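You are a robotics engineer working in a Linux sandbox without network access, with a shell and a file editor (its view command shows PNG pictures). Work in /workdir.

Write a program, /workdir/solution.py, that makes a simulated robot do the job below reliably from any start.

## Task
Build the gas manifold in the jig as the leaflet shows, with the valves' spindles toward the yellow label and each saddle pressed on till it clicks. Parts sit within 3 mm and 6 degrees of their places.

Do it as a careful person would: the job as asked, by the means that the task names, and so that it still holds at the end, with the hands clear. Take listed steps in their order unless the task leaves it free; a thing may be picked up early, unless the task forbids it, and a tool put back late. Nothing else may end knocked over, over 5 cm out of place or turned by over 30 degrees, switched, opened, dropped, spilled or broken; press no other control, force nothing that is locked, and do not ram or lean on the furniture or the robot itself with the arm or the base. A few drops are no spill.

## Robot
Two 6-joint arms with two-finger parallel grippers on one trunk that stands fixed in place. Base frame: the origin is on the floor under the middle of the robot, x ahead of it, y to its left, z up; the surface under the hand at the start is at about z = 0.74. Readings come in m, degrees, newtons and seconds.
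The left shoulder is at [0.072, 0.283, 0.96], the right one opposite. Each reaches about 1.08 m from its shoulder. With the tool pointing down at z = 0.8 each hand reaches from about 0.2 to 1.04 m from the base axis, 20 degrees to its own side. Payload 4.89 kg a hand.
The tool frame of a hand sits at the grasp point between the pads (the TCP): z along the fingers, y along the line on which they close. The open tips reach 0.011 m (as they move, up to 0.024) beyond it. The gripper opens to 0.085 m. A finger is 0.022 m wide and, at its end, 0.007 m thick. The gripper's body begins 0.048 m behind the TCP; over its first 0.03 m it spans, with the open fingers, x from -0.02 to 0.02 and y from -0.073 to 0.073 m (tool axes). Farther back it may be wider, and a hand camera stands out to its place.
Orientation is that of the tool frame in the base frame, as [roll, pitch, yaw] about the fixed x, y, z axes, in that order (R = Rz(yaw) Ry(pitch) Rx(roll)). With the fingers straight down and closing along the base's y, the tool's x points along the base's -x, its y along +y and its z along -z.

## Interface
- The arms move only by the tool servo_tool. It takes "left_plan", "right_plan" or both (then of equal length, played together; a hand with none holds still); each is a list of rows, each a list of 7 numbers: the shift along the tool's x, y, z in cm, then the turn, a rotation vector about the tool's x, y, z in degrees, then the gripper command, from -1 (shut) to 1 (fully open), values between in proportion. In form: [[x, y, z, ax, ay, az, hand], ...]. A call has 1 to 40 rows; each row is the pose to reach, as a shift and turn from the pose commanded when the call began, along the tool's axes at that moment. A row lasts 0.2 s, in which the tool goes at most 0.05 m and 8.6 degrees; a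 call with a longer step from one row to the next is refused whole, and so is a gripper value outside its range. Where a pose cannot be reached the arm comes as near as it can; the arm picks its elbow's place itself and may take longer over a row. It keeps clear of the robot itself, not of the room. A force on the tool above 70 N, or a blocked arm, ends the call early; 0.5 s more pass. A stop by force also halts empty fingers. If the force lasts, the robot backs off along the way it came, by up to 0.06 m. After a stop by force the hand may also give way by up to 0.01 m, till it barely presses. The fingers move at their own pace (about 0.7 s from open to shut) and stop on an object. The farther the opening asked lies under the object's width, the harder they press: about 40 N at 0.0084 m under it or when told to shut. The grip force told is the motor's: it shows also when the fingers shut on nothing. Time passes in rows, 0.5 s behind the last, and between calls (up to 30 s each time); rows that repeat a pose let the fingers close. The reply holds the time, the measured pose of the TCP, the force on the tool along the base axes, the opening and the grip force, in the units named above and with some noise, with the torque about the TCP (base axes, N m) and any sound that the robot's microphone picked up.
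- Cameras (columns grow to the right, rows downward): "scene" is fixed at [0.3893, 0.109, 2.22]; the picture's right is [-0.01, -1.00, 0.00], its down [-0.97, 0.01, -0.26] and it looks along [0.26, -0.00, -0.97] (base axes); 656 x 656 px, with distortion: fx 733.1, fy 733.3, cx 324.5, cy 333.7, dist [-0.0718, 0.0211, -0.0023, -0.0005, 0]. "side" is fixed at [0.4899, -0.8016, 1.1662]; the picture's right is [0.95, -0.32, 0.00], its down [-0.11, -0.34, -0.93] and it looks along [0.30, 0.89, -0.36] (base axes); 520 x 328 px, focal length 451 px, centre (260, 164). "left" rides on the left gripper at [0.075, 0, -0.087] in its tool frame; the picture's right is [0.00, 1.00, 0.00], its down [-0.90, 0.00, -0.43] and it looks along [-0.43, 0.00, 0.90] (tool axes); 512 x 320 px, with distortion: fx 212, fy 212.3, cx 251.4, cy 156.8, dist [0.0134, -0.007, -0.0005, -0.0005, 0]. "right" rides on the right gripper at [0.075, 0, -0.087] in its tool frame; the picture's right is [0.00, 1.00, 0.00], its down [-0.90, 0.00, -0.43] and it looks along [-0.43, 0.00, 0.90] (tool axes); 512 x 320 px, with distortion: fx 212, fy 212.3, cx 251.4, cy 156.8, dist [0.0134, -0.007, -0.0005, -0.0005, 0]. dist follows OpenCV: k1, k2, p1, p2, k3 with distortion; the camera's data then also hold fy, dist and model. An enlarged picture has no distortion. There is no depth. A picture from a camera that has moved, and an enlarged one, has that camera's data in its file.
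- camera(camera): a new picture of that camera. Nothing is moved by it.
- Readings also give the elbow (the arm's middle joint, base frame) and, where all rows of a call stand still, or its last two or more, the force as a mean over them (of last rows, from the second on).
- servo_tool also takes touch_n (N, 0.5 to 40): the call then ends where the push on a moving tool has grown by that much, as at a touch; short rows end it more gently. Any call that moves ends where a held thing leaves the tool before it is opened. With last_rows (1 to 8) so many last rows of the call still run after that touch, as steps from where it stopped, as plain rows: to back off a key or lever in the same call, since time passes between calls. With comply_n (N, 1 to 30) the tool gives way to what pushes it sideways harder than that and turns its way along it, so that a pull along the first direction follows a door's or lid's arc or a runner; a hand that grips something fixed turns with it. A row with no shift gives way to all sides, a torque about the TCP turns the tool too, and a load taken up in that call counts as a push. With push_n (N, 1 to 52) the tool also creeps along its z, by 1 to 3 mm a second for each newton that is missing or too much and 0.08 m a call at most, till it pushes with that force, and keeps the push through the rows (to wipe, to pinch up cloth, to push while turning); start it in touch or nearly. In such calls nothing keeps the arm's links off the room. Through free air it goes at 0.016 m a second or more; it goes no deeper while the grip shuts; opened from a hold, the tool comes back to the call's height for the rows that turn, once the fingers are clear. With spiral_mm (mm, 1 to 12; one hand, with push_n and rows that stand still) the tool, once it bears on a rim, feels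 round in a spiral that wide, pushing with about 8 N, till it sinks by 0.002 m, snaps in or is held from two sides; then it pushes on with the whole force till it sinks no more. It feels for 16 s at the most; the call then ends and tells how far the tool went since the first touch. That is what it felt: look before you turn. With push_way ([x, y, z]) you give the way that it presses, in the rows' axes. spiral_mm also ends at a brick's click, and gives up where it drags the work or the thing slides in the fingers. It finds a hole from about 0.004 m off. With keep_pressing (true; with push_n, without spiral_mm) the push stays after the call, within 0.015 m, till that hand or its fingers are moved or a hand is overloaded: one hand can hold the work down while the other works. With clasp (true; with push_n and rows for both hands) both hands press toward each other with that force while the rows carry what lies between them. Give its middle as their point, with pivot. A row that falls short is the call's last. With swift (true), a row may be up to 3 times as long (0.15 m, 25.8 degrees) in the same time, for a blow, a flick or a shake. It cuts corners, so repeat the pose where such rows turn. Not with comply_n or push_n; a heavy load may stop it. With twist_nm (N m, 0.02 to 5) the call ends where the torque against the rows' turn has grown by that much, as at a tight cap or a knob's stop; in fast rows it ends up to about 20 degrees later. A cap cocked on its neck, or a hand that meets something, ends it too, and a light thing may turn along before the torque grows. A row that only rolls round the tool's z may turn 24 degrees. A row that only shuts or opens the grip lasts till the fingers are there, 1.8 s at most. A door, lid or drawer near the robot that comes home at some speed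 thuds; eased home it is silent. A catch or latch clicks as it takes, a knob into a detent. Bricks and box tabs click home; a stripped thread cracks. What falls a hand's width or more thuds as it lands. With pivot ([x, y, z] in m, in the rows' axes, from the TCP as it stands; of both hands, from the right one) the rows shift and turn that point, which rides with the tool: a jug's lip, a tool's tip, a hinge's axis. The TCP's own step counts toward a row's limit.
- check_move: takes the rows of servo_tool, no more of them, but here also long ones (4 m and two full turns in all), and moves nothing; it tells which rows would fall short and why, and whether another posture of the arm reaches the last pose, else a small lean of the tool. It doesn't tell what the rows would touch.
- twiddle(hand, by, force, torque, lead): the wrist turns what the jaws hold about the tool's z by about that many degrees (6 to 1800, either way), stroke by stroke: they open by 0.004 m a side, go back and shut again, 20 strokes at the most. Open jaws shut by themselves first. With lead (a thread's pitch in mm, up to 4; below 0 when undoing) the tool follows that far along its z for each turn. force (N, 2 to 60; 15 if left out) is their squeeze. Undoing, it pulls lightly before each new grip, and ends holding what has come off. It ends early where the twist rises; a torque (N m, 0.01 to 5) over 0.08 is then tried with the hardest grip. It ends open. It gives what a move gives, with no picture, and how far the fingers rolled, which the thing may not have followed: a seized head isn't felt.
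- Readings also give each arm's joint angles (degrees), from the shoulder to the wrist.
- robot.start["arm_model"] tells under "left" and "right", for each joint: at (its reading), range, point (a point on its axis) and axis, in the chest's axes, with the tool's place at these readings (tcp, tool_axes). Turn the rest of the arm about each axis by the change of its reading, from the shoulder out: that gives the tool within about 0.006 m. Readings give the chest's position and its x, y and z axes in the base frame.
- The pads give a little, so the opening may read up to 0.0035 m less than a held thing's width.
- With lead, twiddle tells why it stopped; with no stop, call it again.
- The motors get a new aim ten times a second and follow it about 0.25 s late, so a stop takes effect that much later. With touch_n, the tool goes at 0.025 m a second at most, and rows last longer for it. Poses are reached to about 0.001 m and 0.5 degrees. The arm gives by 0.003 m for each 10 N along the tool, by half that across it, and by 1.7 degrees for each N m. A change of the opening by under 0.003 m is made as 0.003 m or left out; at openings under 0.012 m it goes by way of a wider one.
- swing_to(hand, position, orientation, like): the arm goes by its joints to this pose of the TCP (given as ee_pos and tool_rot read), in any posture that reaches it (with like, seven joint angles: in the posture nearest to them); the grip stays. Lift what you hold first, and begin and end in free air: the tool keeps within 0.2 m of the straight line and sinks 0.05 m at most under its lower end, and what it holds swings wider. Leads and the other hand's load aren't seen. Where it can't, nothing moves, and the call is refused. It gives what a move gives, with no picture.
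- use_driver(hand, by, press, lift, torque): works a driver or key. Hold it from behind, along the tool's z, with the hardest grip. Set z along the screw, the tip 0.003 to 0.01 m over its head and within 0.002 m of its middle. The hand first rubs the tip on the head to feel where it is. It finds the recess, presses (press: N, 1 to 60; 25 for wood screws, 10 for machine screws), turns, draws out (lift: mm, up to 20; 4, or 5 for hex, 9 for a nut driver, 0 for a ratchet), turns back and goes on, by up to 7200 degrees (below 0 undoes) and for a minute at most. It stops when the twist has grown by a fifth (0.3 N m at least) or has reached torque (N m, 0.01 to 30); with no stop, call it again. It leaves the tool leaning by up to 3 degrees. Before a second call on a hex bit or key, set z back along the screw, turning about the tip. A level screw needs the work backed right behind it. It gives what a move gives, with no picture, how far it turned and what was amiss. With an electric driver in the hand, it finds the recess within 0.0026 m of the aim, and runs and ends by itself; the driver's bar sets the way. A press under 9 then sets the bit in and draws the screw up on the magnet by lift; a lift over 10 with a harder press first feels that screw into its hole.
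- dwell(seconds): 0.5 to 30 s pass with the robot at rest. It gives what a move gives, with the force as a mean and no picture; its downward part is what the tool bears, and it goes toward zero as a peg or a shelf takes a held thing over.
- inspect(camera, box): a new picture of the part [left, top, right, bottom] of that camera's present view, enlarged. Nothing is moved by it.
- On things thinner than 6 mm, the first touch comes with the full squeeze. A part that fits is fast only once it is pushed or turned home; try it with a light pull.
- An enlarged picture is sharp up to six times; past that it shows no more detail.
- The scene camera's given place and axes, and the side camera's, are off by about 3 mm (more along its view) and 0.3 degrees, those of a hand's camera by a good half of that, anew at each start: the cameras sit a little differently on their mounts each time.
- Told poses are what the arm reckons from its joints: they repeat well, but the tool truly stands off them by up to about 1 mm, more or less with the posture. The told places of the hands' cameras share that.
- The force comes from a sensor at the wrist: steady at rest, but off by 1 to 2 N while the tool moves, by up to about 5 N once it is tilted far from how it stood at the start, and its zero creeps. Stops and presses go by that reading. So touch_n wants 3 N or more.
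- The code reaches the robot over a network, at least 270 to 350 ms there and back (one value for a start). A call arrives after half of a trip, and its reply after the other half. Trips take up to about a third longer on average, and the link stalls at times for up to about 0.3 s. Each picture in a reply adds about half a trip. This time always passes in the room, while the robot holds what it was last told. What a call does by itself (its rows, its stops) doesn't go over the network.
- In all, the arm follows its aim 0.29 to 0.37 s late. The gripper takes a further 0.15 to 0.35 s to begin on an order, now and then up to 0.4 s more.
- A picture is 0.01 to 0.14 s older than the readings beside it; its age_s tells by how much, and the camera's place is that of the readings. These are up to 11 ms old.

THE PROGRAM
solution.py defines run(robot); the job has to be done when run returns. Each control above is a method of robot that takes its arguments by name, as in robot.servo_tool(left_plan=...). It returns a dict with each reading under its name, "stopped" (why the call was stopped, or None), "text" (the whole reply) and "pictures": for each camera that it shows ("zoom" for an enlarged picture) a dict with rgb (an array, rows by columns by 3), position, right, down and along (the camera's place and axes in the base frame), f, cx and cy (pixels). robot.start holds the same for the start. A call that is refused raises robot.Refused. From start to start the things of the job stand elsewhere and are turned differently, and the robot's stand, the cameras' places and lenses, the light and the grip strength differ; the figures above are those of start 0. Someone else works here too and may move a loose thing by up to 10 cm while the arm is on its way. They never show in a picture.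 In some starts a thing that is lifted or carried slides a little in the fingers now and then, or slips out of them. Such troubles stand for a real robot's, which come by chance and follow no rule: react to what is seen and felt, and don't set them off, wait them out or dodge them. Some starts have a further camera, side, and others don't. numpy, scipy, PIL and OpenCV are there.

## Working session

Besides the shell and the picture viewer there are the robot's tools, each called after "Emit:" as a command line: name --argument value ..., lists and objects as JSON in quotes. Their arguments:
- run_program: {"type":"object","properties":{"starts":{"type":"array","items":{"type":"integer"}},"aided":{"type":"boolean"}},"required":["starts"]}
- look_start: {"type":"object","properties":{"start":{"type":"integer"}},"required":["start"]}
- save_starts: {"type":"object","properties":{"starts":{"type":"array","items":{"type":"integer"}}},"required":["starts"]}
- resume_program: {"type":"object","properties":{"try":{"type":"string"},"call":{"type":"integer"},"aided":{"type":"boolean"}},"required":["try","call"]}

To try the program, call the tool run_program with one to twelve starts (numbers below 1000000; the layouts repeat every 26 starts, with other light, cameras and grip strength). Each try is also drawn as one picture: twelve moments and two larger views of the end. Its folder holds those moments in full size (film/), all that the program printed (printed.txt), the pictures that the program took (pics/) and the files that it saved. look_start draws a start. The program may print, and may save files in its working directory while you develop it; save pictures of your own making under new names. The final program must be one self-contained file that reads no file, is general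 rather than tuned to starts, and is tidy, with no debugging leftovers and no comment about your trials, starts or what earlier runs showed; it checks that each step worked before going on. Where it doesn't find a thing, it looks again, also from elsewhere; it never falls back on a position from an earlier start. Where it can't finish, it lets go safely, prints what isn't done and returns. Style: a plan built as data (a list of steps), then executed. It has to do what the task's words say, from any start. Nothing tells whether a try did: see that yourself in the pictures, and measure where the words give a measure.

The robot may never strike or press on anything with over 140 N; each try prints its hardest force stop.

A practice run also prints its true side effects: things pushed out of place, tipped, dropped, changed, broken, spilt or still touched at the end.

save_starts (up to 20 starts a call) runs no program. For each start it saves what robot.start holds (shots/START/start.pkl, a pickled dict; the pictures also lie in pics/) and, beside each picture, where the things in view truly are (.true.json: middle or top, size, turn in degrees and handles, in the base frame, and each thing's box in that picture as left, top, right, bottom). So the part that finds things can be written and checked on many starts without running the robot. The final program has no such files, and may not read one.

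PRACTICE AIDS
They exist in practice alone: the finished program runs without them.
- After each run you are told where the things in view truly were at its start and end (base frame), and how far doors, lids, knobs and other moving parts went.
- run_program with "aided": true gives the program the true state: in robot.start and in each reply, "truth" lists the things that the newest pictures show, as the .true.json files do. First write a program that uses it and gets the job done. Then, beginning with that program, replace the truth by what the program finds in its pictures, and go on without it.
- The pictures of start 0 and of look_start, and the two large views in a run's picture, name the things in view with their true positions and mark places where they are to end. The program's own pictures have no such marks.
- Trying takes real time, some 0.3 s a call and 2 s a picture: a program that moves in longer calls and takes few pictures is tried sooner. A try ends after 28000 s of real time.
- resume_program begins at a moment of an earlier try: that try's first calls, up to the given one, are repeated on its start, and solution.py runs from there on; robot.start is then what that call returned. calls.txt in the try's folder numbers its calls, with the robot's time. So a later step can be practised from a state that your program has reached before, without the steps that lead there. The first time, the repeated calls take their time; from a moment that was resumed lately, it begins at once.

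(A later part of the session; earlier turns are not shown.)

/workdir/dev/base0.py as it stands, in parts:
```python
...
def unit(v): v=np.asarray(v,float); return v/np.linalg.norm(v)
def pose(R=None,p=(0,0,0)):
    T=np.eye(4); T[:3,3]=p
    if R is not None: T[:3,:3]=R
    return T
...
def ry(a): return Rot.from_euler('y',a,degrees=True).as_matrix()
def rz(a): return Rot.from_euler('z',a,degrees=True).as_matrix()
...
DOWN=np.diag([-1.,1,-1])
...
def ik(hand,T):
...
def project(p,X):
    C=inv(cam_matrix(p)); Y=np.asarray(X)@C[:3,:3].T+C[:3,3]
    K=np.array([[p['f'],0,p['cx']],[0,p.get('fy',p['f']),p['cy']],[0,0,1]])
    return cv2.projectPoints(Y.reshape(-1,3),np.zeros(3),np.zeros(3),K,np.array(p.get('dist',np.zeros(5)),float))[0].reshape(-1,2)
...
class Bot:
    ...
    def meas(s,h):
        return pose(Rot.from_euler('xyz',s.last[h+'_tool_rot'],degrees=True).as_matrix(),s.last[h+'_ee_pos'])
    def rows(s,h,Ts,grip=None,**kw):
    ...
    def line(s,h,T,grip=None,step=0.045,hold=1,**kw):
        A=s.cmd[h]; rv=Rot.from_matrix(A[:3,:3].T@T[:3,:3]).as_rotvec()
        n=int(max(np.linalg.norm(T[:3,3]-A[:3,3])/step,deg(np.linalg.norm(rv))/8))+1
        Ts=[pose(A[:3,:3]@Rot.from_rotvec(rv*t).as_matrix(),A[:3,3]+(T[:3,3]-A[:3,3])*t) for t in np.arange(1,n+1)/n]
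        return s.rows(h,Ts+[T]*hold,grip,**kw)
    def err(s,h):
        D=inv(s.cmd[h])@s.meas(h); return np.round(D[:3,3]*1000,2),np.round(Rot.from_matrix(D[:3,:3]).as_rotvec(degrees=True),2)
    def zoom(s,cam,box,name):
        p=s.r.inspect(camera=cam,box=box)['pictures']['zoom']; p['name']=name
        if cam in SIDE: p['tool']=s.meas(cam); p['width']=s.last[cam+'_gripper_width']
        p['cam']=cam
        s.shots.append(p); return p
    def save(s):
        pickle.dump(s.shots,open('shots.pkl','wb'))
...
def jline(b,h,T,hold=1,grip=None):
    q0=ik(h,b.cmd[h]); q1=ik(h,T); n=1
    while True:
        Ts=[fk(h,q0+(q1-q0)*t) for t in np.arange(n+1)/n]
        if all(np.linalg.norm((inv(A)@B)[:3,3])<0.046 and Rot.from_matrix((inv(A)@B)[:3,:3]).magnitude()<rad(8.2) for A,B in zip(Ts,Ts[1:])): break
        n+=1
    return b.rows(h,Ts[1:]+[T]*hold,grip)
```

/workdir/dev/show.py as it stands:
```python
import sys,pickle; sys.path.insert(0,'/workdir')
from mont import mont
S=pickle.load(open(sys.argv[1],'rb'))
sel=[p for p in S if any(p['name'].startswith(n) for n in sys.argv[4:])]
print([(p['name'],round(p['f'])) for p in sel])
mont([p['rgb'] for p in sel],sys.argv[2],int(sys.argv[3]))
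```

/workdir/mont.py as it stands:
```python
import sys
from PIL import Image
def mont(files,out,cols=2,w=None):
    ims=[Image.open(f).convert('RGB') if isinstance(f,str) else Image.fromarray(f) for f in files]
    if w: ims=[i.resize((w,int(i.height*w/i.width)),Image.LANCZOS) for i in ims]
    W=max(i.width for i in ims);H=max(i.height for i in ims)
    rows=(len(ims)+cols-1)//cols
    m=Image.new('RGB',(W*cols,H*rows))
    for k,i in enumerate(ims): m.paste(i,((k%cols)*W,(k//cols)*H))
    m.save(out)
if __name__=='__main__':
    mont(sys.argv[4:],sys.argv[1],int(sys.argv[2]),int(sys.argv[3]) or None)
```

View /workdir/v/a.png

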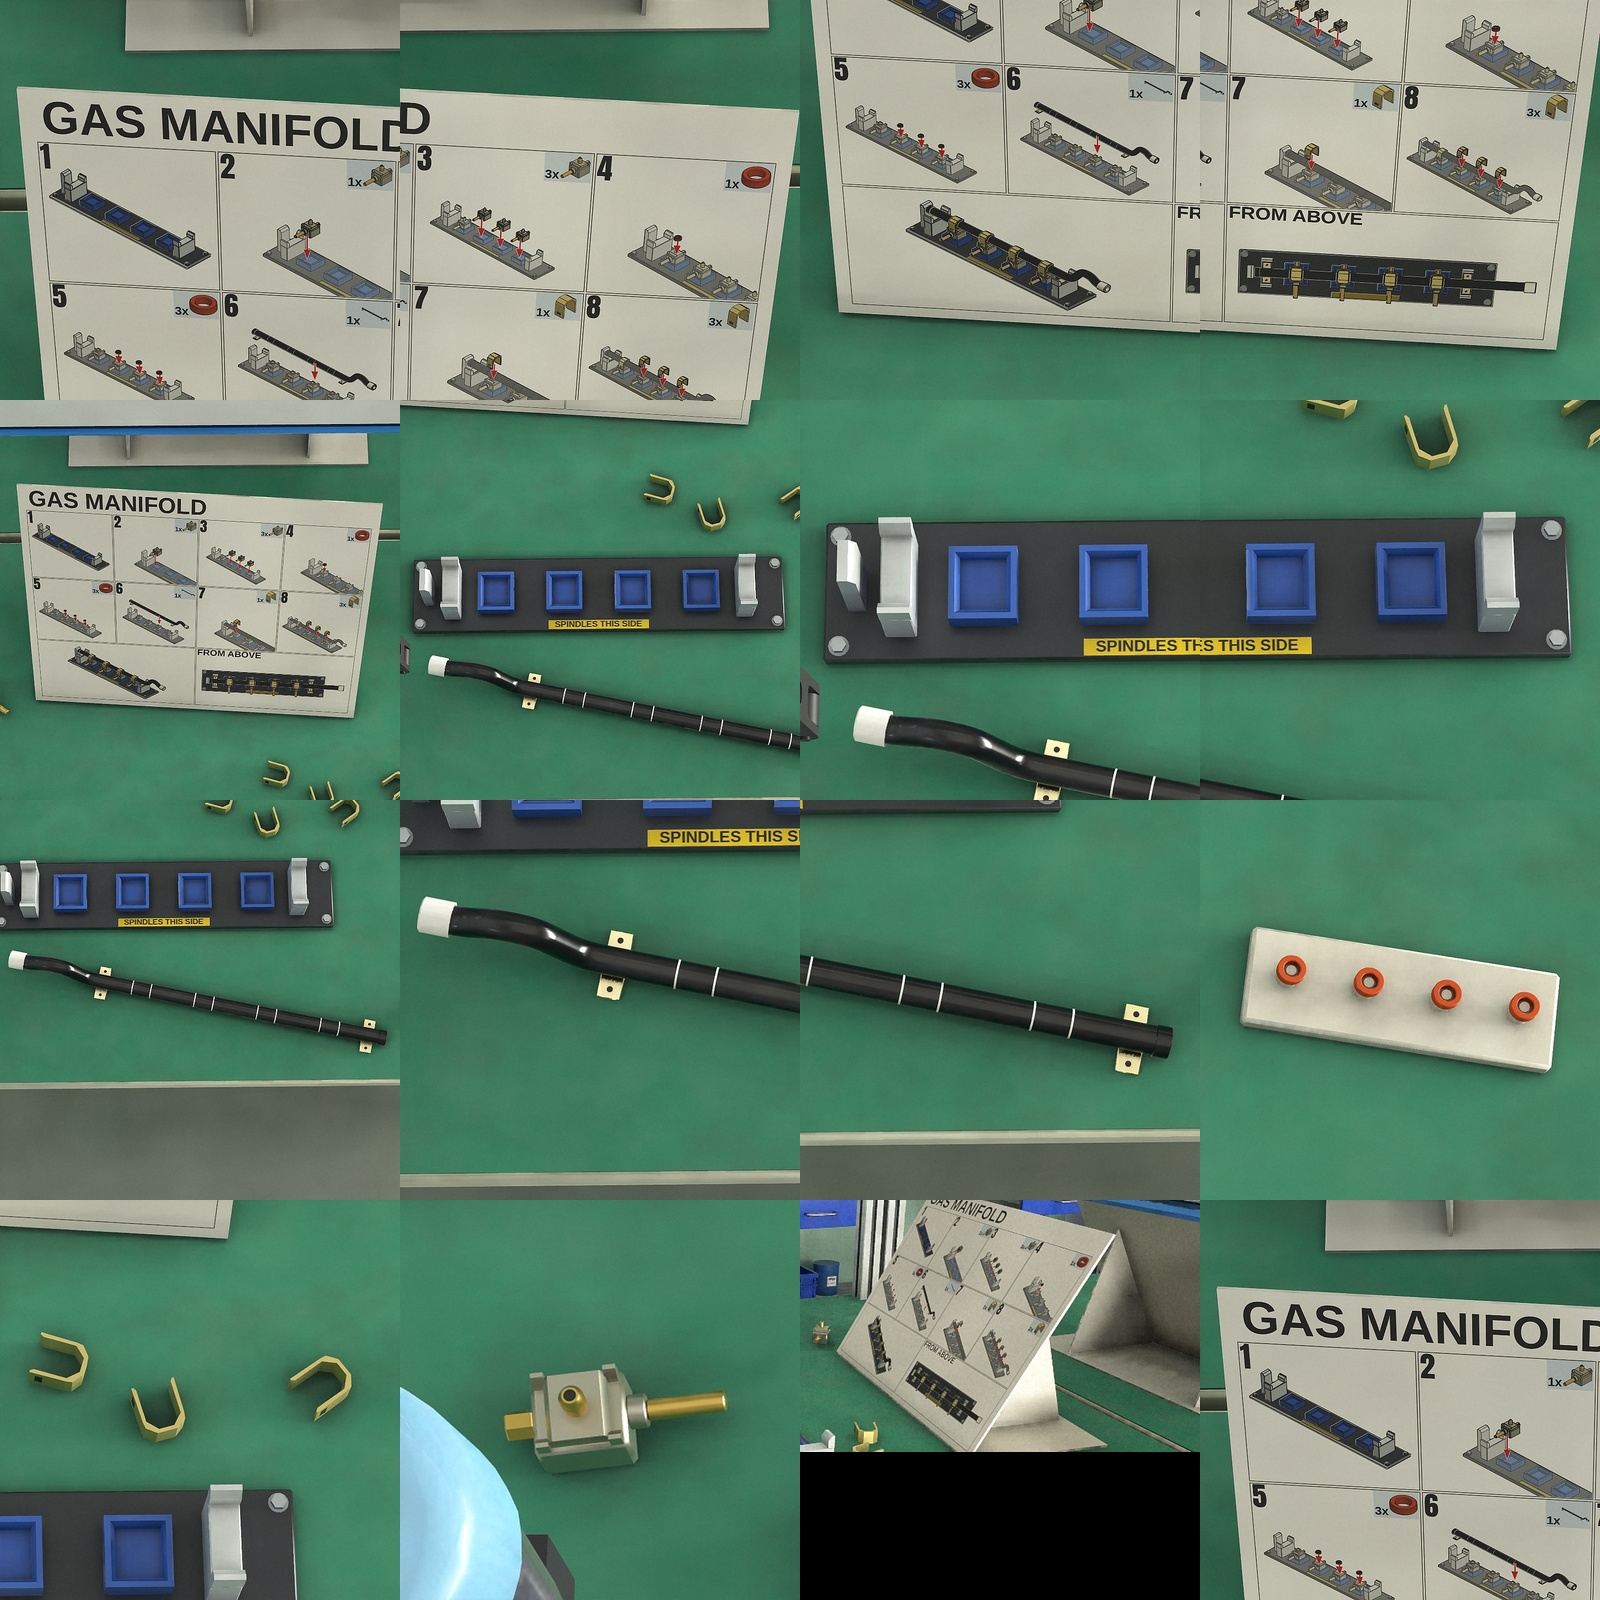

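```bash
cd /workdir; cat > dev/e4.py <<'EOF'
def tipz(w): h=w/2; return (11+np.sqrt(57.5**2-(h-5.7)**2)-44)/1000
def G(w): return w/42.6-1
def info(b,h,tag):
    L=b.last; print(tag,'t',L['time_s'],'stop',L['stopped'],'w',L[h+'_gripper_width'],'gf',L[h+'_grasp_force'],'F',L[h+'_force'],'p',L[h+'_ee_pos'],[k for k in L if 'sound' in k and L[k]], [l for l in L['text'].split('\n') if 'ound' in l])
def up(T,d): T=T.copy(); T[2,3]+=d; return T
def shot(b,h,n,box=(151,130,351,255)): b.zoom(h,list(box),n)
def side(b,X,n,r=40):
    u,v=project(b.r.start['pictures']['side'],[X])[0]; b.zoom('side',[int(u-r),int(v-r*.63),int(u+r),int(v+r*.63)],n)
def low(R,w):
    "TCP height over the lowest finger corner"
    return -R[2,2]*tipz(w)+abs(R[2,0])*0.011
def tr(robot,name):
    t=robot.camera(camera='scene')['truth']; t=t['things'] if isinstance(t,dict) else t
    print([(x['centre'],x['yaw'],x['tilt']) for x in t if name in x['name']])
def run(robot):
    b=Bot(robot); Z=0.7402
    print(robot.start.keys())
    N=np.array([0.82946,0.2109,Z])
    jline(b,'right',pose(rz(-25)@DOWN,[0.45,-0.5,0.97]))
    h='left'; R=rz(153.03)@DOWN; P=pose(R,[0.71698,0.38625,Z+0.0095+0.024])
    jline(b,h,up(P,0.08),grip=G(45)); shot(b,h,'v0'); b.line(h,P,step=0.02,touch_n=8); info(b,h,'down')
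    b.line(h,P,grip=-1); info(b,h,'shut'); print(b.last['text']); b.line(h,up(P,0.1)); shot(b,h,'v1'); info(b,h,'lift')
    Q=pose(DOWN,N+[0,0,0.016+0.0095+0.024]); jline(b,h,up(Q,0.06)); b.line(h,up(Q,0.012)); shot(b,h,'v2'); side(b,N+[0,0,0.03],'v2s')
    b.line(h,up(Q,-0.003),step=0.002,touch_n=5); info(b,h,'place'); print(Q[:3,3])
    b.line(h,b.cmd[h],grip=G(38)); b.line(h,up(Q,0.05)); shot(b,h,'v3'); side(b,N+[0,0,0.03],'v3s')
    jline(b,h,pose(rz(25)@DOWN,[0.45,0.55,0.97]))
    # seal
    h='right'; t=-25
    def ringpose(X,th):
        R=rz(th)@DOWN@ry(t); return pose(R,np.array(X)+[0,0,0.0025]-R@[-0.005,0,0.0205])
    P=ringpose([0.92074,-0.35466,Z+0.02],5); print('corner',P[2,3]-low(P[:3,:3],15)-Z)
    jline(b,h,up(P,0.08),grip=G(30)); b.line(h,P,step=0.02,touch_n=8); info(b,h,'down'); shot(b,h,'s0')
    b.line(h,P,grip=G(14)); info(b,h,'shut'); shot(b,h,'s1'); b.line(h,up(P,0.1),step=0.02); shot(b,h,'s2'); info(b,h,'lift')
    Q=ringpose(N+[0,0,0.042],40); jline(b,h,up(Q,0.08)); b.line(h,up(Q,0.014)); shot(b,h,'s3'); side(b,N+[0,0,0.04],'s3s'); print(b.err(h))
    b.line(h,up(Q,0),step=0.002,touch_n=3); info(b,h,'place'); print(Q[:3,3]); shot(b,h,'s4')
    b.line(h,b.cmd[h],grip=G(24)); b.line(h,up(Q,0.04)); shot(b,h,'s5'); side(b,N+[0,0,0.04],'s5s'); info(b,h,'left')
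    jline(b,h,pose(rz(-25)@DOWN,[0.45,-0.5,0.97]))
    tr(robot,'seal')
    # pipe
    h='left'; TP=pose(rz(77.88),[0.68773,0.01588,Z]); TJ=pose(rz(-90),[0.82946,0.09842,Z+0.044])
    g=pose(DOWN,[0.03,0,0.004+0.024])
    print(ik(h,TP@g),ik(h,TJ@g))
    P=TP@g; Q=TJ@g
    jline(b,h,up(P,0.1),grip=G(45)); b.line(h,P,step=0.02,touch_n=8); info(b,h,'down'); b.line(h,P,grip=-1); info(b,h,'shut'); shot(b,h,'p0')
    b.line(h,up(P,0.13),step=0.02); info(b,h,'lift'); shot(b,h,'p1'); print(b.last['left_moment'])
    jline(b,h,up(Q,0.09)); b.line(h,up(Q,0.03)); shot(b,h,'p2',(0,0,512,320)); side(b,TJ[:3,3],'p2s',110)
    b.line(h,up(Q,-0.003),step=0.002,touch_n=5); info(b,h,'place'); print(Q[:3,3]); side(b,TJ[:3,3],'p3s',110)
    b.line(h,b.cmd[h],grip=G(36)); b.line(h,up(Q,0.08)); side(b,TJ[:3,3],'p4s',110)
    jline(b,h,pose(rz(25)@DOWN,[0.45,0.55,0.97]))
    tr(robot,'pipe')
    b.save()
EOF
cat dev/base0.py dev/e4.py > solution.py
```

```text
(no output)
```

Emit:
run_program --starts '[0]' --aided true

```text
start 0: the program ran to its end; ended at 109 s after 55 calls; force stops 0; side effects: none; picture: runs/008_start0/film.png
truly, at the start (base frame, m): short manifold pipe middle [0.698, 0.062, 0.769], turned 78.0 degrees; clip-on valve middle [1.06, 0.408, 0.758], turned -36.0 degrees; valve seal middle [0.943, -0.229, 0.762], turned -100.0 degrees; clip-on valve middle [0.727, 0.382, 0.758], turned 63.0 degrees; valve seal middle [0.936, -0.271, 0.762], turned -100.0 degrees; clip-on valve middle [0.891, 0.565, 0.758], turned -138.0 degrees; valve seal middle [0.928, -0.312, 0.762], turned -100.0 degrees; clip-on valve middle [0.897, 0.378, 0.758], turned 7.0 degrees; valve seal middle [0.921, -0.353, 0.762], turned -100.0 degrees; spring saddle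 middle [0.682, -0.208, 0.748], turned 107.0 degrees; spring saddle middle [0.951, 0.029, 0.748], turned 62.0 degrees; spring saddle middle [0.92, -0.029, 0.748], turned 4.0 degrees; spring saddle middle [0.935, -0.126, 0.748], turned 115.0 degrees; seal board middle [0.932, -0.291, 0.751], turned -100.0 degrees
truly, at the end (base frame, m): short manifold pipe middle [0.83, 0.053, 0.813], turned -90.0 degrees; clip-on valve middle [1.06, 0.408, 0.758], turned -36.0 degrees; valve seal middle [0.943, -0.229, 0.762], turned -100.0 degrees; clip-on valve middle [0.819, 0.212, 0.774], turned -90.0 degrees; valve seal middle [0.936, -0.271, 0.762], turned -100.0 degrees; clip-on valve middle [0.891, 0.565, 0.758], turned -138.0 degrees; valve seal middle [0.928, -0.312, 0.762], turned -100.0 degrees; clip-on valve middle [0.897, 0.378, 0.758], turned 7.0 degrees; valve seal middle [0.829, 0.212, 0.784], turned -68.0 degrees; spring saddle middle [0.682, -0.208, 0.748], turned 107.0 degrees; spring saddle middle [0.951, 0.029, 0.748], turned 62.0 degrees; spring saddle middle [0.92, -0.029, 0.748], turned 4.0 degrees; spring saddle middle [0.935, -0.126, 0.748], turned 115.0 degrees
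2, -0.3, -1.1] p [0.7168, 0.3868, 0.8733] [] []
stopped stopped in row 9 (left hand): the force on the tool changed by as much as was asked; the commanded pose now lies on the row's line, as far along as the tool got
place t 26.7 stop stopped in row 9 (left hand): the force on the tool changed by as much as was asked; the commanded pose now lies on the row's line, as far along as the tool got w 0.026 gf 39.4 F [0.5, 0.3, 0.5] p [0.83, 0.2114, 0.7893] [] []
[0.82946 0.2109  0.7897 ]
corner 0.012138417159498482
down t 43.0 stop None w 0.0296 gf 0.2 F [0.0, 0.4, 0.7] p [0.9082, -0.3556, 0.7796] [] []
shut t 45.3 stop None w 0.0148 gf 4.6 F [0.0, 0.0, 0.6] p [0.9082, -0.3556, 0.7797] [] []
lift t 47.9 stop None w 0.0148 gf 4.1 F [-0.1, -0.6, 0.6] p [0.9079, -0.3555, 0.8805] [] []
(array([-1.16,  0.08, -0.93]), array([ 0.14, -0.2 ,  0.09]))
stopped stopped in row 9 (right hand): the force on the tool changed by as much as was asked; the commanded pose now lies on the row's line, as far along as the tool got
place t 57.5 stop stopped in row 9 (right hand): the force on the tool changed by as much as was asked; the commanded pose now lies on the row's line, as far along as the tool got w 0.0148 gf 4.4 F [-0.5, -1.5, 1.0] p [0.8196, 0.2028, 0.8053] [] []
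[0.81935188 0.20241828 0.80116622]
left t 61.1 stop None w 0.0236 gf 0.0 F [0.3, -0.5, 0.4] p [0.8196, 0.2026, 0.841] [] []
[([0.943, -0.229, 0.762], -100.0, 0), ([0.936, -0.271, 0.762], -100.0, 0), ([0.928, -0.312, 0.762], -100.0, 0), ([0.829, 0.212, 0.784], -68.0, 0)]
[ 20.10567811  47.34574146   0.          79.99486988 127.34061134
  90.          97.98567811] [ 15.44265743  58.89290703   0.          49.75948337 108.6523904
  90.         -74.55734257]
down t 80.3 stop None w 0.0449 gf 0.0 F [0.4, -0.6, -0.1] p [0.6933, 0.0449, 0.7675] [] []
shut t 82.2 stop None w 0.0168 gf 39.7 F [0.7, -0.6, 0.1] p [0.6933, 0.0448, 0.7677] [] []
lift t 85.3 stop None w 0.0168 gf 40.0 F [0.7, -0.8, -2.7] p [0.6931, 0.0446, 0.8974] [] []
[0.02, 0.12, -0.02]
stopped stopped in row 15 (left hand): the force on the tool changed by as much as was asked; the commanded pose now lies on the row's line, as far along as the tool got
place t 98.8 stop stopped in row 15 (left hand): the force on the tool changed by as much as was asked; the commanded pose now lies on the row's line, as far along as the tool got w 0.0168 gf 39.5 F [1.2, -0.5, -2.4] p [0.8292, 0.0681, 0.8166] [] []
[0.82946 0.06842 0.8122 ]
[([0.83, 0.053, 0.813], -90.0, 0)]
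```

```bash
cd /workdir; head -c 2500 runs/008_start0/printed.txt; python3 dev/show.py runs/008_start0/shots.pkl v/a.png 4 v s p; tail -3 runs/008_start0/calls.txt | cut -c1-200
```

```text
dict_keys(['stopped', 'text', 'time_s', 'left_ee_pos', 'left_tool_rot', 'left_force', 'left_moment', 'left_gripper_width', 'left_grasp_force', 'left_joint angles', 'left_elbow', 'right_ee_pos', 'right_tool_rot', 'right_force', 'right_moment', 'right_gripper_width', 'right_grasp_force', 'right_joint angles', 'right_elbow', 'chest position', 'chest axes', 'truth', 'pictures', 'arm_model'])
down t 12.2 stop None w 0.0452 gf 0.1 F [-0.2, -0.9, -0.2] p [0.7173, 0.3867, 0.7731] [] []
shut t 14.2 stop None w 0.026 gf 39.4 F [-0.3, -1.1, 0.5] p [0.7173, 0.3867, 0.7733] [] []
time_s: 14.2
left_ee_pos: [0.7173, 0.3867, 0.7733]
left_tool_rot: [179.8, 0.0, -27.1]
left_force: [-0.3, -1.1, 0.5]
left_mean force: [-0.51, -0.86, 0.18]
left_moment: [0.11, -0.01, 0.01]
left_gripper_width: 0.026
left_grasp_force: 39.4
left_joint angles: [-8.9, 38.7, 0.0, 96.0, 134.6, 89.9, 144.0]
left_elbow: [0.324, 0.4539, 1.291]
right_ee_pos: [0.4505, -0.4998, 0.9699]
right_tool_rot: [179.9, 0.1, 155.0]
right_force: [-0.4, 0.3, -0.2]
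right_mean force: [-0.19, 0.15, -0.07]
right_moment: [-0.03, -0.05, -0.01]
right_gripper_width: 0.0852
right_grasp_force: 0.2
right_joint angles: [-31.2, -10.9, 0.0, 125.9, 115.1, 89.9, -6.3]
right_elbow: [-0.005, -0.3721, 1.377]
left joints allow a turn about the tool's z of: [320.0, -30.0]
chest position: [-0.0002, -0.0002, 0.9602]
chest axes: [[1.0, 0.0, 0.0], [0.0, 1.0, 0.0], [0.0, 0.0, 1.0]]
lift t 15.9 stop None w 0.026 gf 40.4 F [-0.2, -0.3, -1.1] p [0.7168, 0.3868, 0.8733] [] []
stopped stopped in row 9 (left hand): the force on the tool changed by as much as was asked; the commanded pose now lies on the row's line, as far along as the tool got
place t 26.7 stop stopped in row 9 (left hand): the force on the tool changed by as much as was asked; the commanded pose now lies on the row's line, as far along as the tool got w 0.026 gf 39.4 F [0.5, 0.3, 0.5] p [0.83, 0.2114, 0.7893] [] []
[0.82946 0.2109  0.7897 ]
corner 0.012138417159498482
down t 43.0 stop None w 0.0296 gf 0.2 F [0.0, 0.4, 0.7] p [0.9082, -0.3556, 0.7796] [] []
shut t 45.3 stop None w 0.0148 gf 4.6 F [0.0, 0.0, 0.6] p [0.9082, -0.3556, 0.7797] [] []
lift t 47.9 stop None w 0.0148 gf 4.1 F [-0.1, -0.6, 0.6] p [0.9079, -0.3555, 0.8805] [] []
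(array([-1.16,  0.08, -0.93]), array([ 0.14, -0.2 ,  0.09]))
stopped stopped in row 9 (right hand): the force on the tool changed by as much as was asked; the commanded pose now lies on the row's line, as far along as the tool got
place t 57.5 stop stopp[('v0', 544), ('v1', 544), ('v2', 544), ('v2s', 2898), ('v3', 544), ('v3s', 2898), ('s0', 544), ('s1', 544), ('s2', 544), ('s3', 544), ('s3s', 2929), ('s4', 544), ('s5', 544), ('s5s', 2929), ('p0', 544), ('p1', 544), ('p2', 211), ('p2s', 1065), ('p3s', 1065), ('p4s', 1065)]
53 102.9 s inspect
54 108.0 s servo_tool
55 108.3 s camera
```

View /workdir/v/a.png

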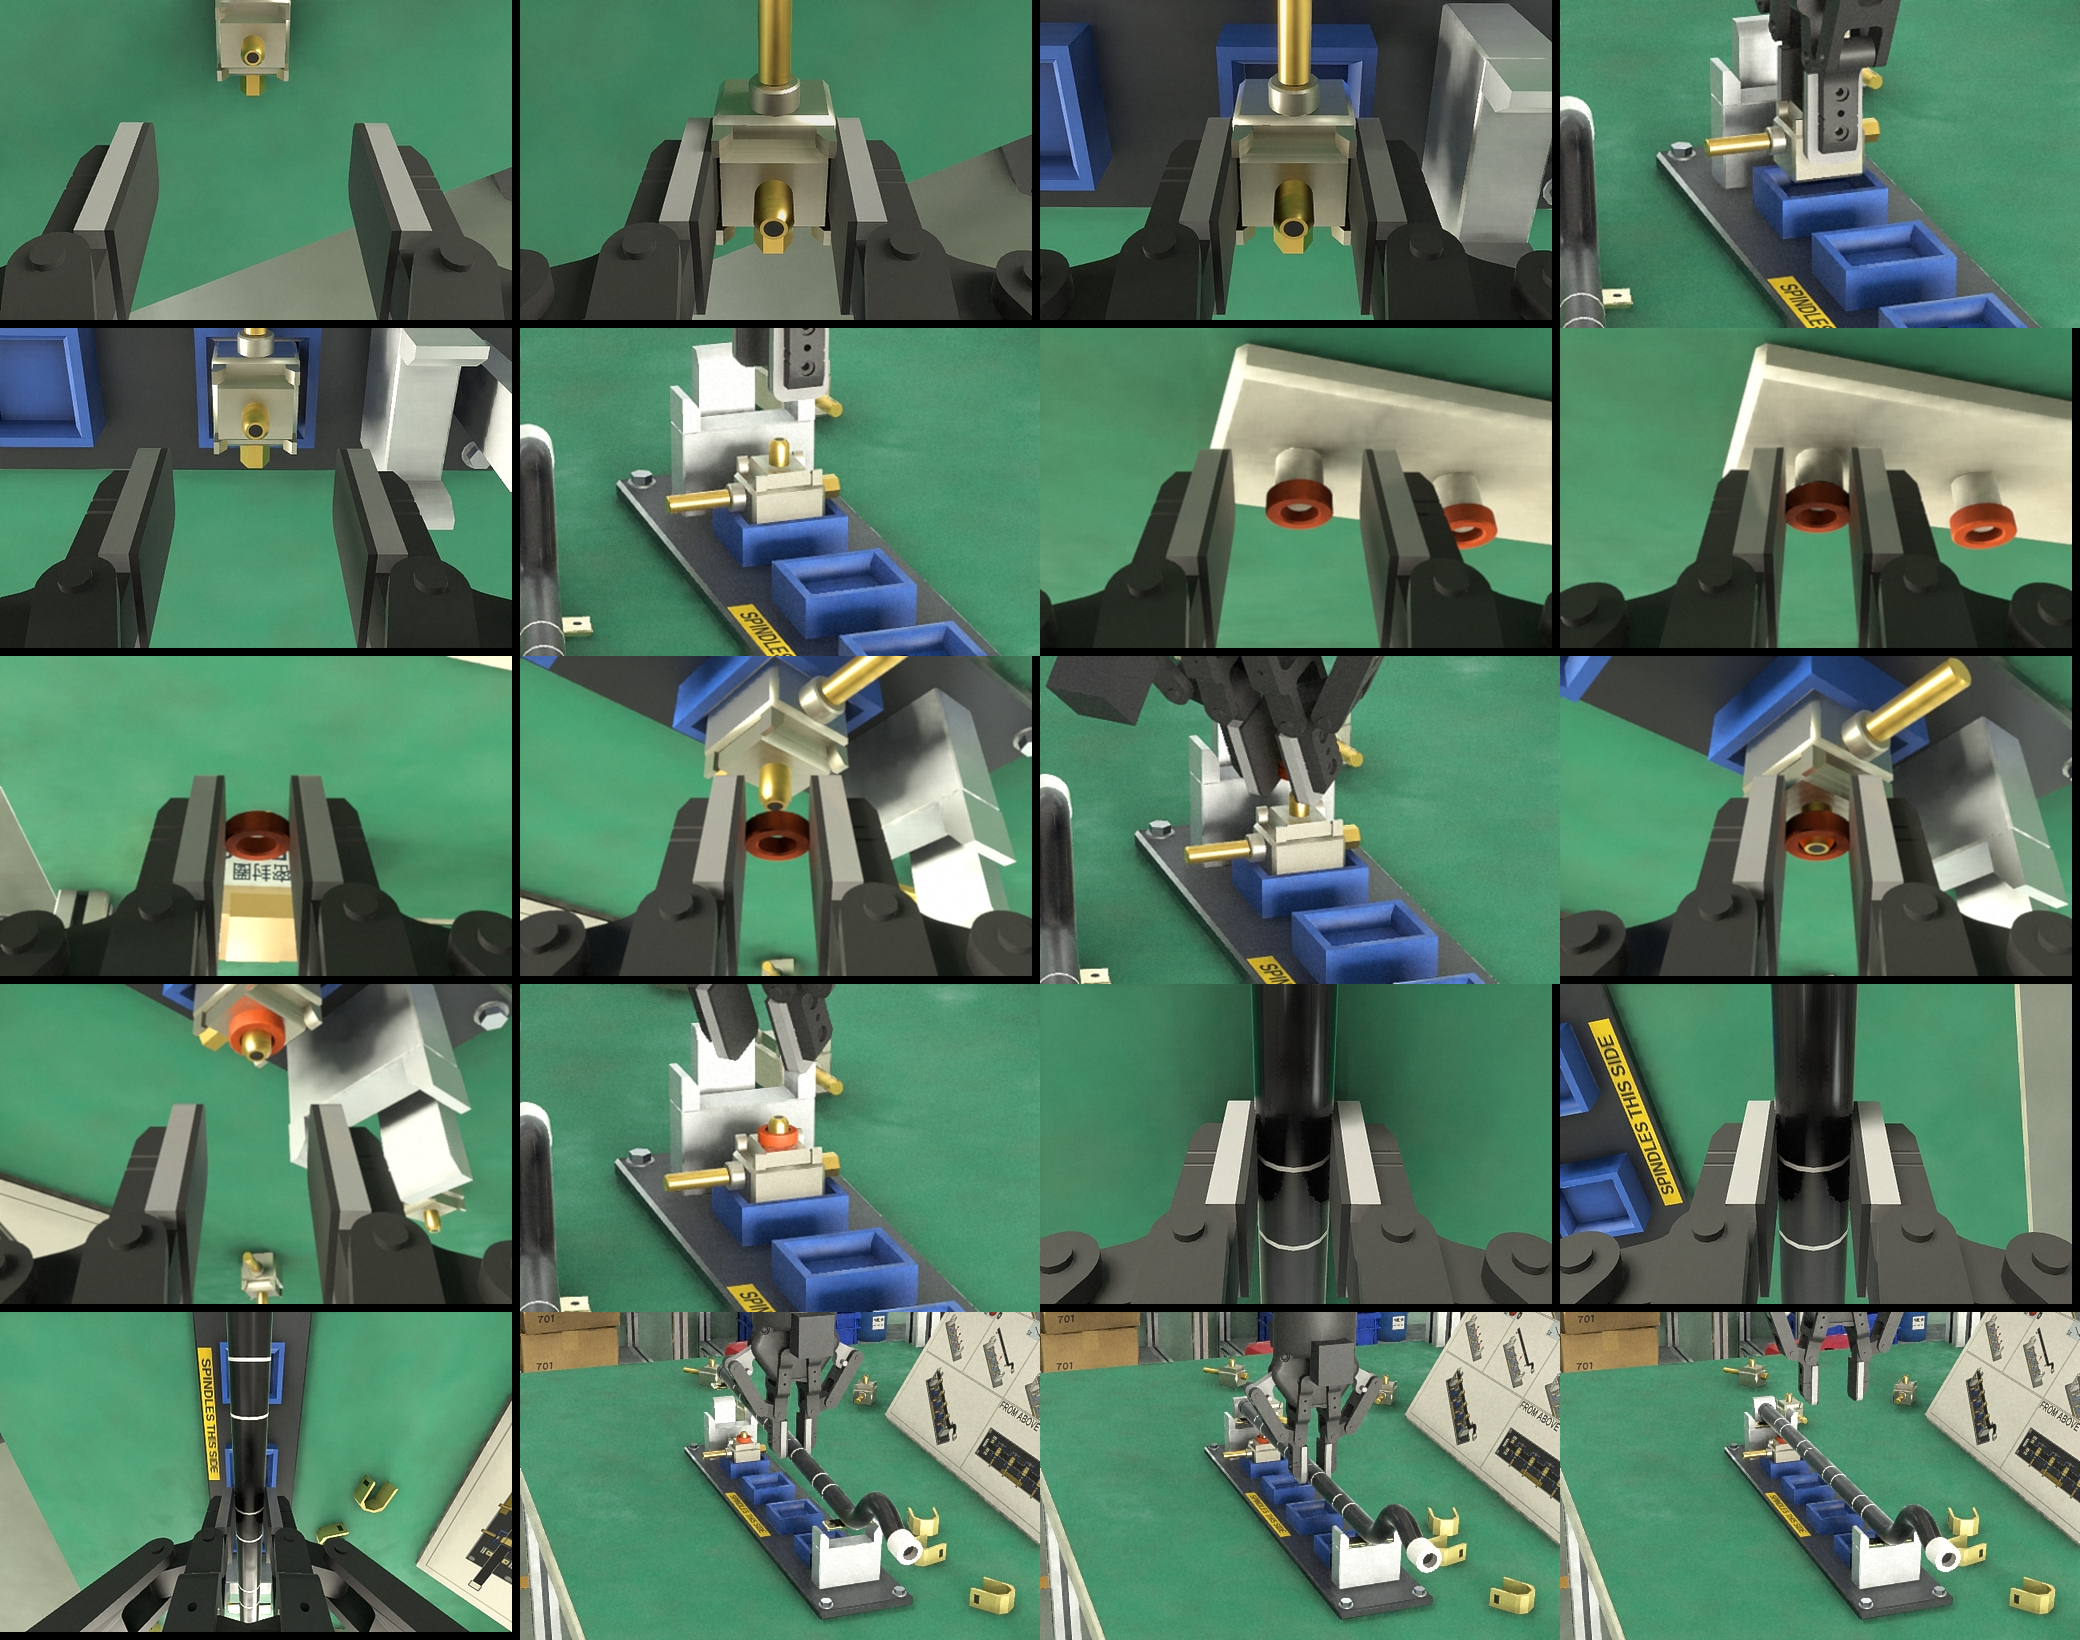

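```bash
cd /workdir; python3 - <<'EOF'
s=open('dev/e4.py').read()
head=s[:s.index('def run')].replace("b.r.start['pictures']['side']","SIDEPIC[0]")
open('dev/e5.py','w').write(head+'''
SIDEPIC=[]
def run(robot):
    b=Bot(robot); Z=0.7402; SIDEPIC.append(robot.camera(camera='side')['pictures']['side'])
    b.last=robot.dwell(seconds=0.5)
    N=np.array([0.82946,0.2109,Z]); h='right'
    S=pose(rz(118.45),[0.68187,-0.20938,Z+0.008])@pose(ry(-90))@pose(None,[0,0,-0.0158])
    z=unit([-1,0,-1]); x=unit([-1,0,1]); R=np.stack([x,np.cross(z,x),z],1)
    g=pose(R,np.array([0.0013,0,0.0168])-0.024*z)
    P=S@g; Q=pose(rz(-90),N+[0,0,0.0347])@g
    print(ik(h,P),ik(h,Q))
    jline(b,h,up(P,0.06),grip=G(42)); shot(b,h,'a0'); b.line(h,P,step=0.02,touch_n=6); info(b,h,'down'); shot(b,h,'a1')
    b.line(h,P,grip=-1); info(b,h,'shut'); b.line(h,up(P,0.16)); shot(b,h,'a2'); info(b,h,'lift')
    jline(b,h,up(Q,0.11)); b.line(h,up(Q,0.034)); shot(b,h,'a3'); side(b,N+[0,0,0.05],'a3s'); print(b.err(h))
    b.line(h,up(Q,-0.003),step=0.002,touch_n=4); info(b,h,'place'); print(Q[:3,3]); shot(b,h,'a4'); side(b,N+[0,0,0.05],'a4s')
    for k in range(14):
        b.rows(h,[up(b.cmd[h],-0.001)]*3); L=b.last; print(k,L['right_mean force'],round(L['right_ee_pos'][2]-Q[2,3],4),[l for l in L['text'].split('\\n') if not l.startswith(('left','right','chest','time'))])
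        if L['right_mean force'][2]>38: break
    shot(b,h,'a5'); side(b,N+[0,0,0.05],'a5s')
    b.line(h,b.meas(h)); b.line(h,b.cmd[h],grip=G(38)); b.line(h,up(Q,0.05)); shot(b,h,'a6'); side(b,N+[0,0,0.05],'a6s')
    jline(b,h,pose(rz(-25)@DOWN,[0.45,-0.5,0.97]))
    b.save()
''')
EOF
cat dev/base0.py dev/e5.py > solution.py
```

```text
(no output)
```

Emit:
resume_program --try "008_start0" --call 55 --aided true

```text
start 0: the program ran to its end; ended at 177 s after 41 calls; force stops 0; side effects: none; picture: runs/009_start0/film.png
truly, at the start (base frame, m): short manifold pipe middle [0.698, 0.062, 0.769], turned 78.0 degrees; clip-on valve middle [1.06, 0.408, 0.758], turned -36.0 degrees; valve seal middle [0.943, -0.229, 0.762], turned -100.0 degrees; clip-on valve middle [0.727, 0.382, 0.758], turned 63.0 degrees; valve seal middle [0.936, -0.271, 0.762], turned -100.0 degrees; clip-on valve middle [0.891, 0.565, 0.758], turned -138.0 degrees; valve seal middle [0.928, -0.312, 0.762], turned -100.0 degrees; clip-on valve middle [0.897, 0.378, 0.758], turned 7.0 degrees; valve seal middle [0.921, -0.353, 0.762], turned -100.0 degrees; spring saddle middle [0.682, -0.208, 0.748], turned 107.0 degrees; spring saddle middle [0.951, 0.029, 0.748], turned 62.0 degrees; spring saddle middle [0.92, -0.029, 0.748], turned 4.0 degrees; spring saddle middle [0.935, -0.126, 0.748], turned 115.0 degrees; seal board middle [0.932, -0.291, 0.751], turned -100.0 degrees
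truly, at the end (base frame, m): short manifold pipe middle [0.83, 0.053, 0.813], turned -90.0 degrees; clip-on valve middle [1.06, 0.408, 0.758], turned -36.0 degrees; valve seal middle [0.943, -0.229, 0.762], turned -100.0 degrees; clip-on valve middle [0.818, 0.212, 0.774], turned -90.0 degrees; valve seal middle [0.936, -0.271, 0.762], turned -100.0 degrees; clip-on valve middle [0.891, 0.565, 0.758], turned -138.0 degrees; valve seal middle [0.928, -0.312, 0.762], turned -100.0 degrees; clip-on valve middle [0.897, 0.378, 0.758], turned 7.0 degrees; valve seal middle [0.83, 0.212, 0.784], turned -70.0 degrees; spring saddle middle [0.829, 0.212, 0.791], turned -90.0 degrees; spring saddle middle [0.951, 0.029, 0.748], turned 62.0 degrees; spring saddle middle [0.92, -0.029, 0.748], turned 4.0 degrees; spring saddle middle [0.935, -0.126, 0.748], turned 115.0 degrees
[  -7.26159304   48.19529504    0.           82.4427037   100.36565374
   54.96013331 -135.47302429] [ 21.1591196   75.12922986   0.          33.1935962  128.17034367
  48.74322133 118.69527231]
down t 120.8 stop None w 0.0417 gf 0.1 F [-0.4, -0.5, 0.0] p [0.6904, -0.2253, 0.7664] [] []
shut t 123.9 stop None w 0.0257 gf 40.0 F [0.4, -0.4, 2.5] p [0.6899, -0.2254, 0.7666] [] []
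lift t 125.8 stop None w 0.0257 gf 39.7 F [-1.0, 0.0, -0.8] p [0.6895, -0.2256, 0.9263] [] []
(array([-0.57, -1.06, -0.47]), array([ 0.17, -0.2 , -0.07]))
stopped stopped in row 19 (right hand): the force on the tool changed by as much as was asked; the commanded pose now lies on the row's line, as far along as the tool got
place t 140.8 stop stopped in row 19 (right hand): the force on the tool changed by as much as was asked; the commanded pose now lies on the row's line, as far along as the tool got w 0.0257 gf 39.9 F [-0.2, -0.6, 1.3] p [0.8294, 0.192, 0.8113] [] []
[0.82946    0.19262944 0.80867056]
0 [1.38, -0.41, 2.43] 0.0026 []
1 [0.52, -0.56, 4.25] 0.0025 []
2 [1.66, -0.34, 5.7] 0.0024 []
3 [-0.32, -0.93, 7.54] 0.0023 []
4 [1.01, -0.56, 8.84] 0.0023 []
5 [-0.79, -1.06, 10.5] 0.0022 []
6 [0.29, -0.71, 11.97] 0.0021 []
7 [0.27, -0.74, 12.03] 0.0021 []
8 [-1.49, -1.08, 13.91] 0.0019 []
9 [1.75, -0.49, 14.44] 0.0011 ['heard: snap']
10 [0.92, -0.47, 15.82] 0.0011 []
11 [0.56, -0.51, 17.48] 0.0011 []
12 [0.23, -0.58, 19.1] 0.001 []
13 [-0.17, -0.74, 20.65] 0.001 []
```

```bash
cd /workdir; python3 dev/show.py runs/009_start0/shots.pkl v/a.png 4 a
```

```text
[('a0', 544), ('a1', 544), ('a2', 544), ('a3', 544), ('a3s', 2929), ('a4', 544), ('a4s', 2929), ('a5', 544), ('a5s', 2929), ('a6', 544), ('a6s', 2929)]
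```

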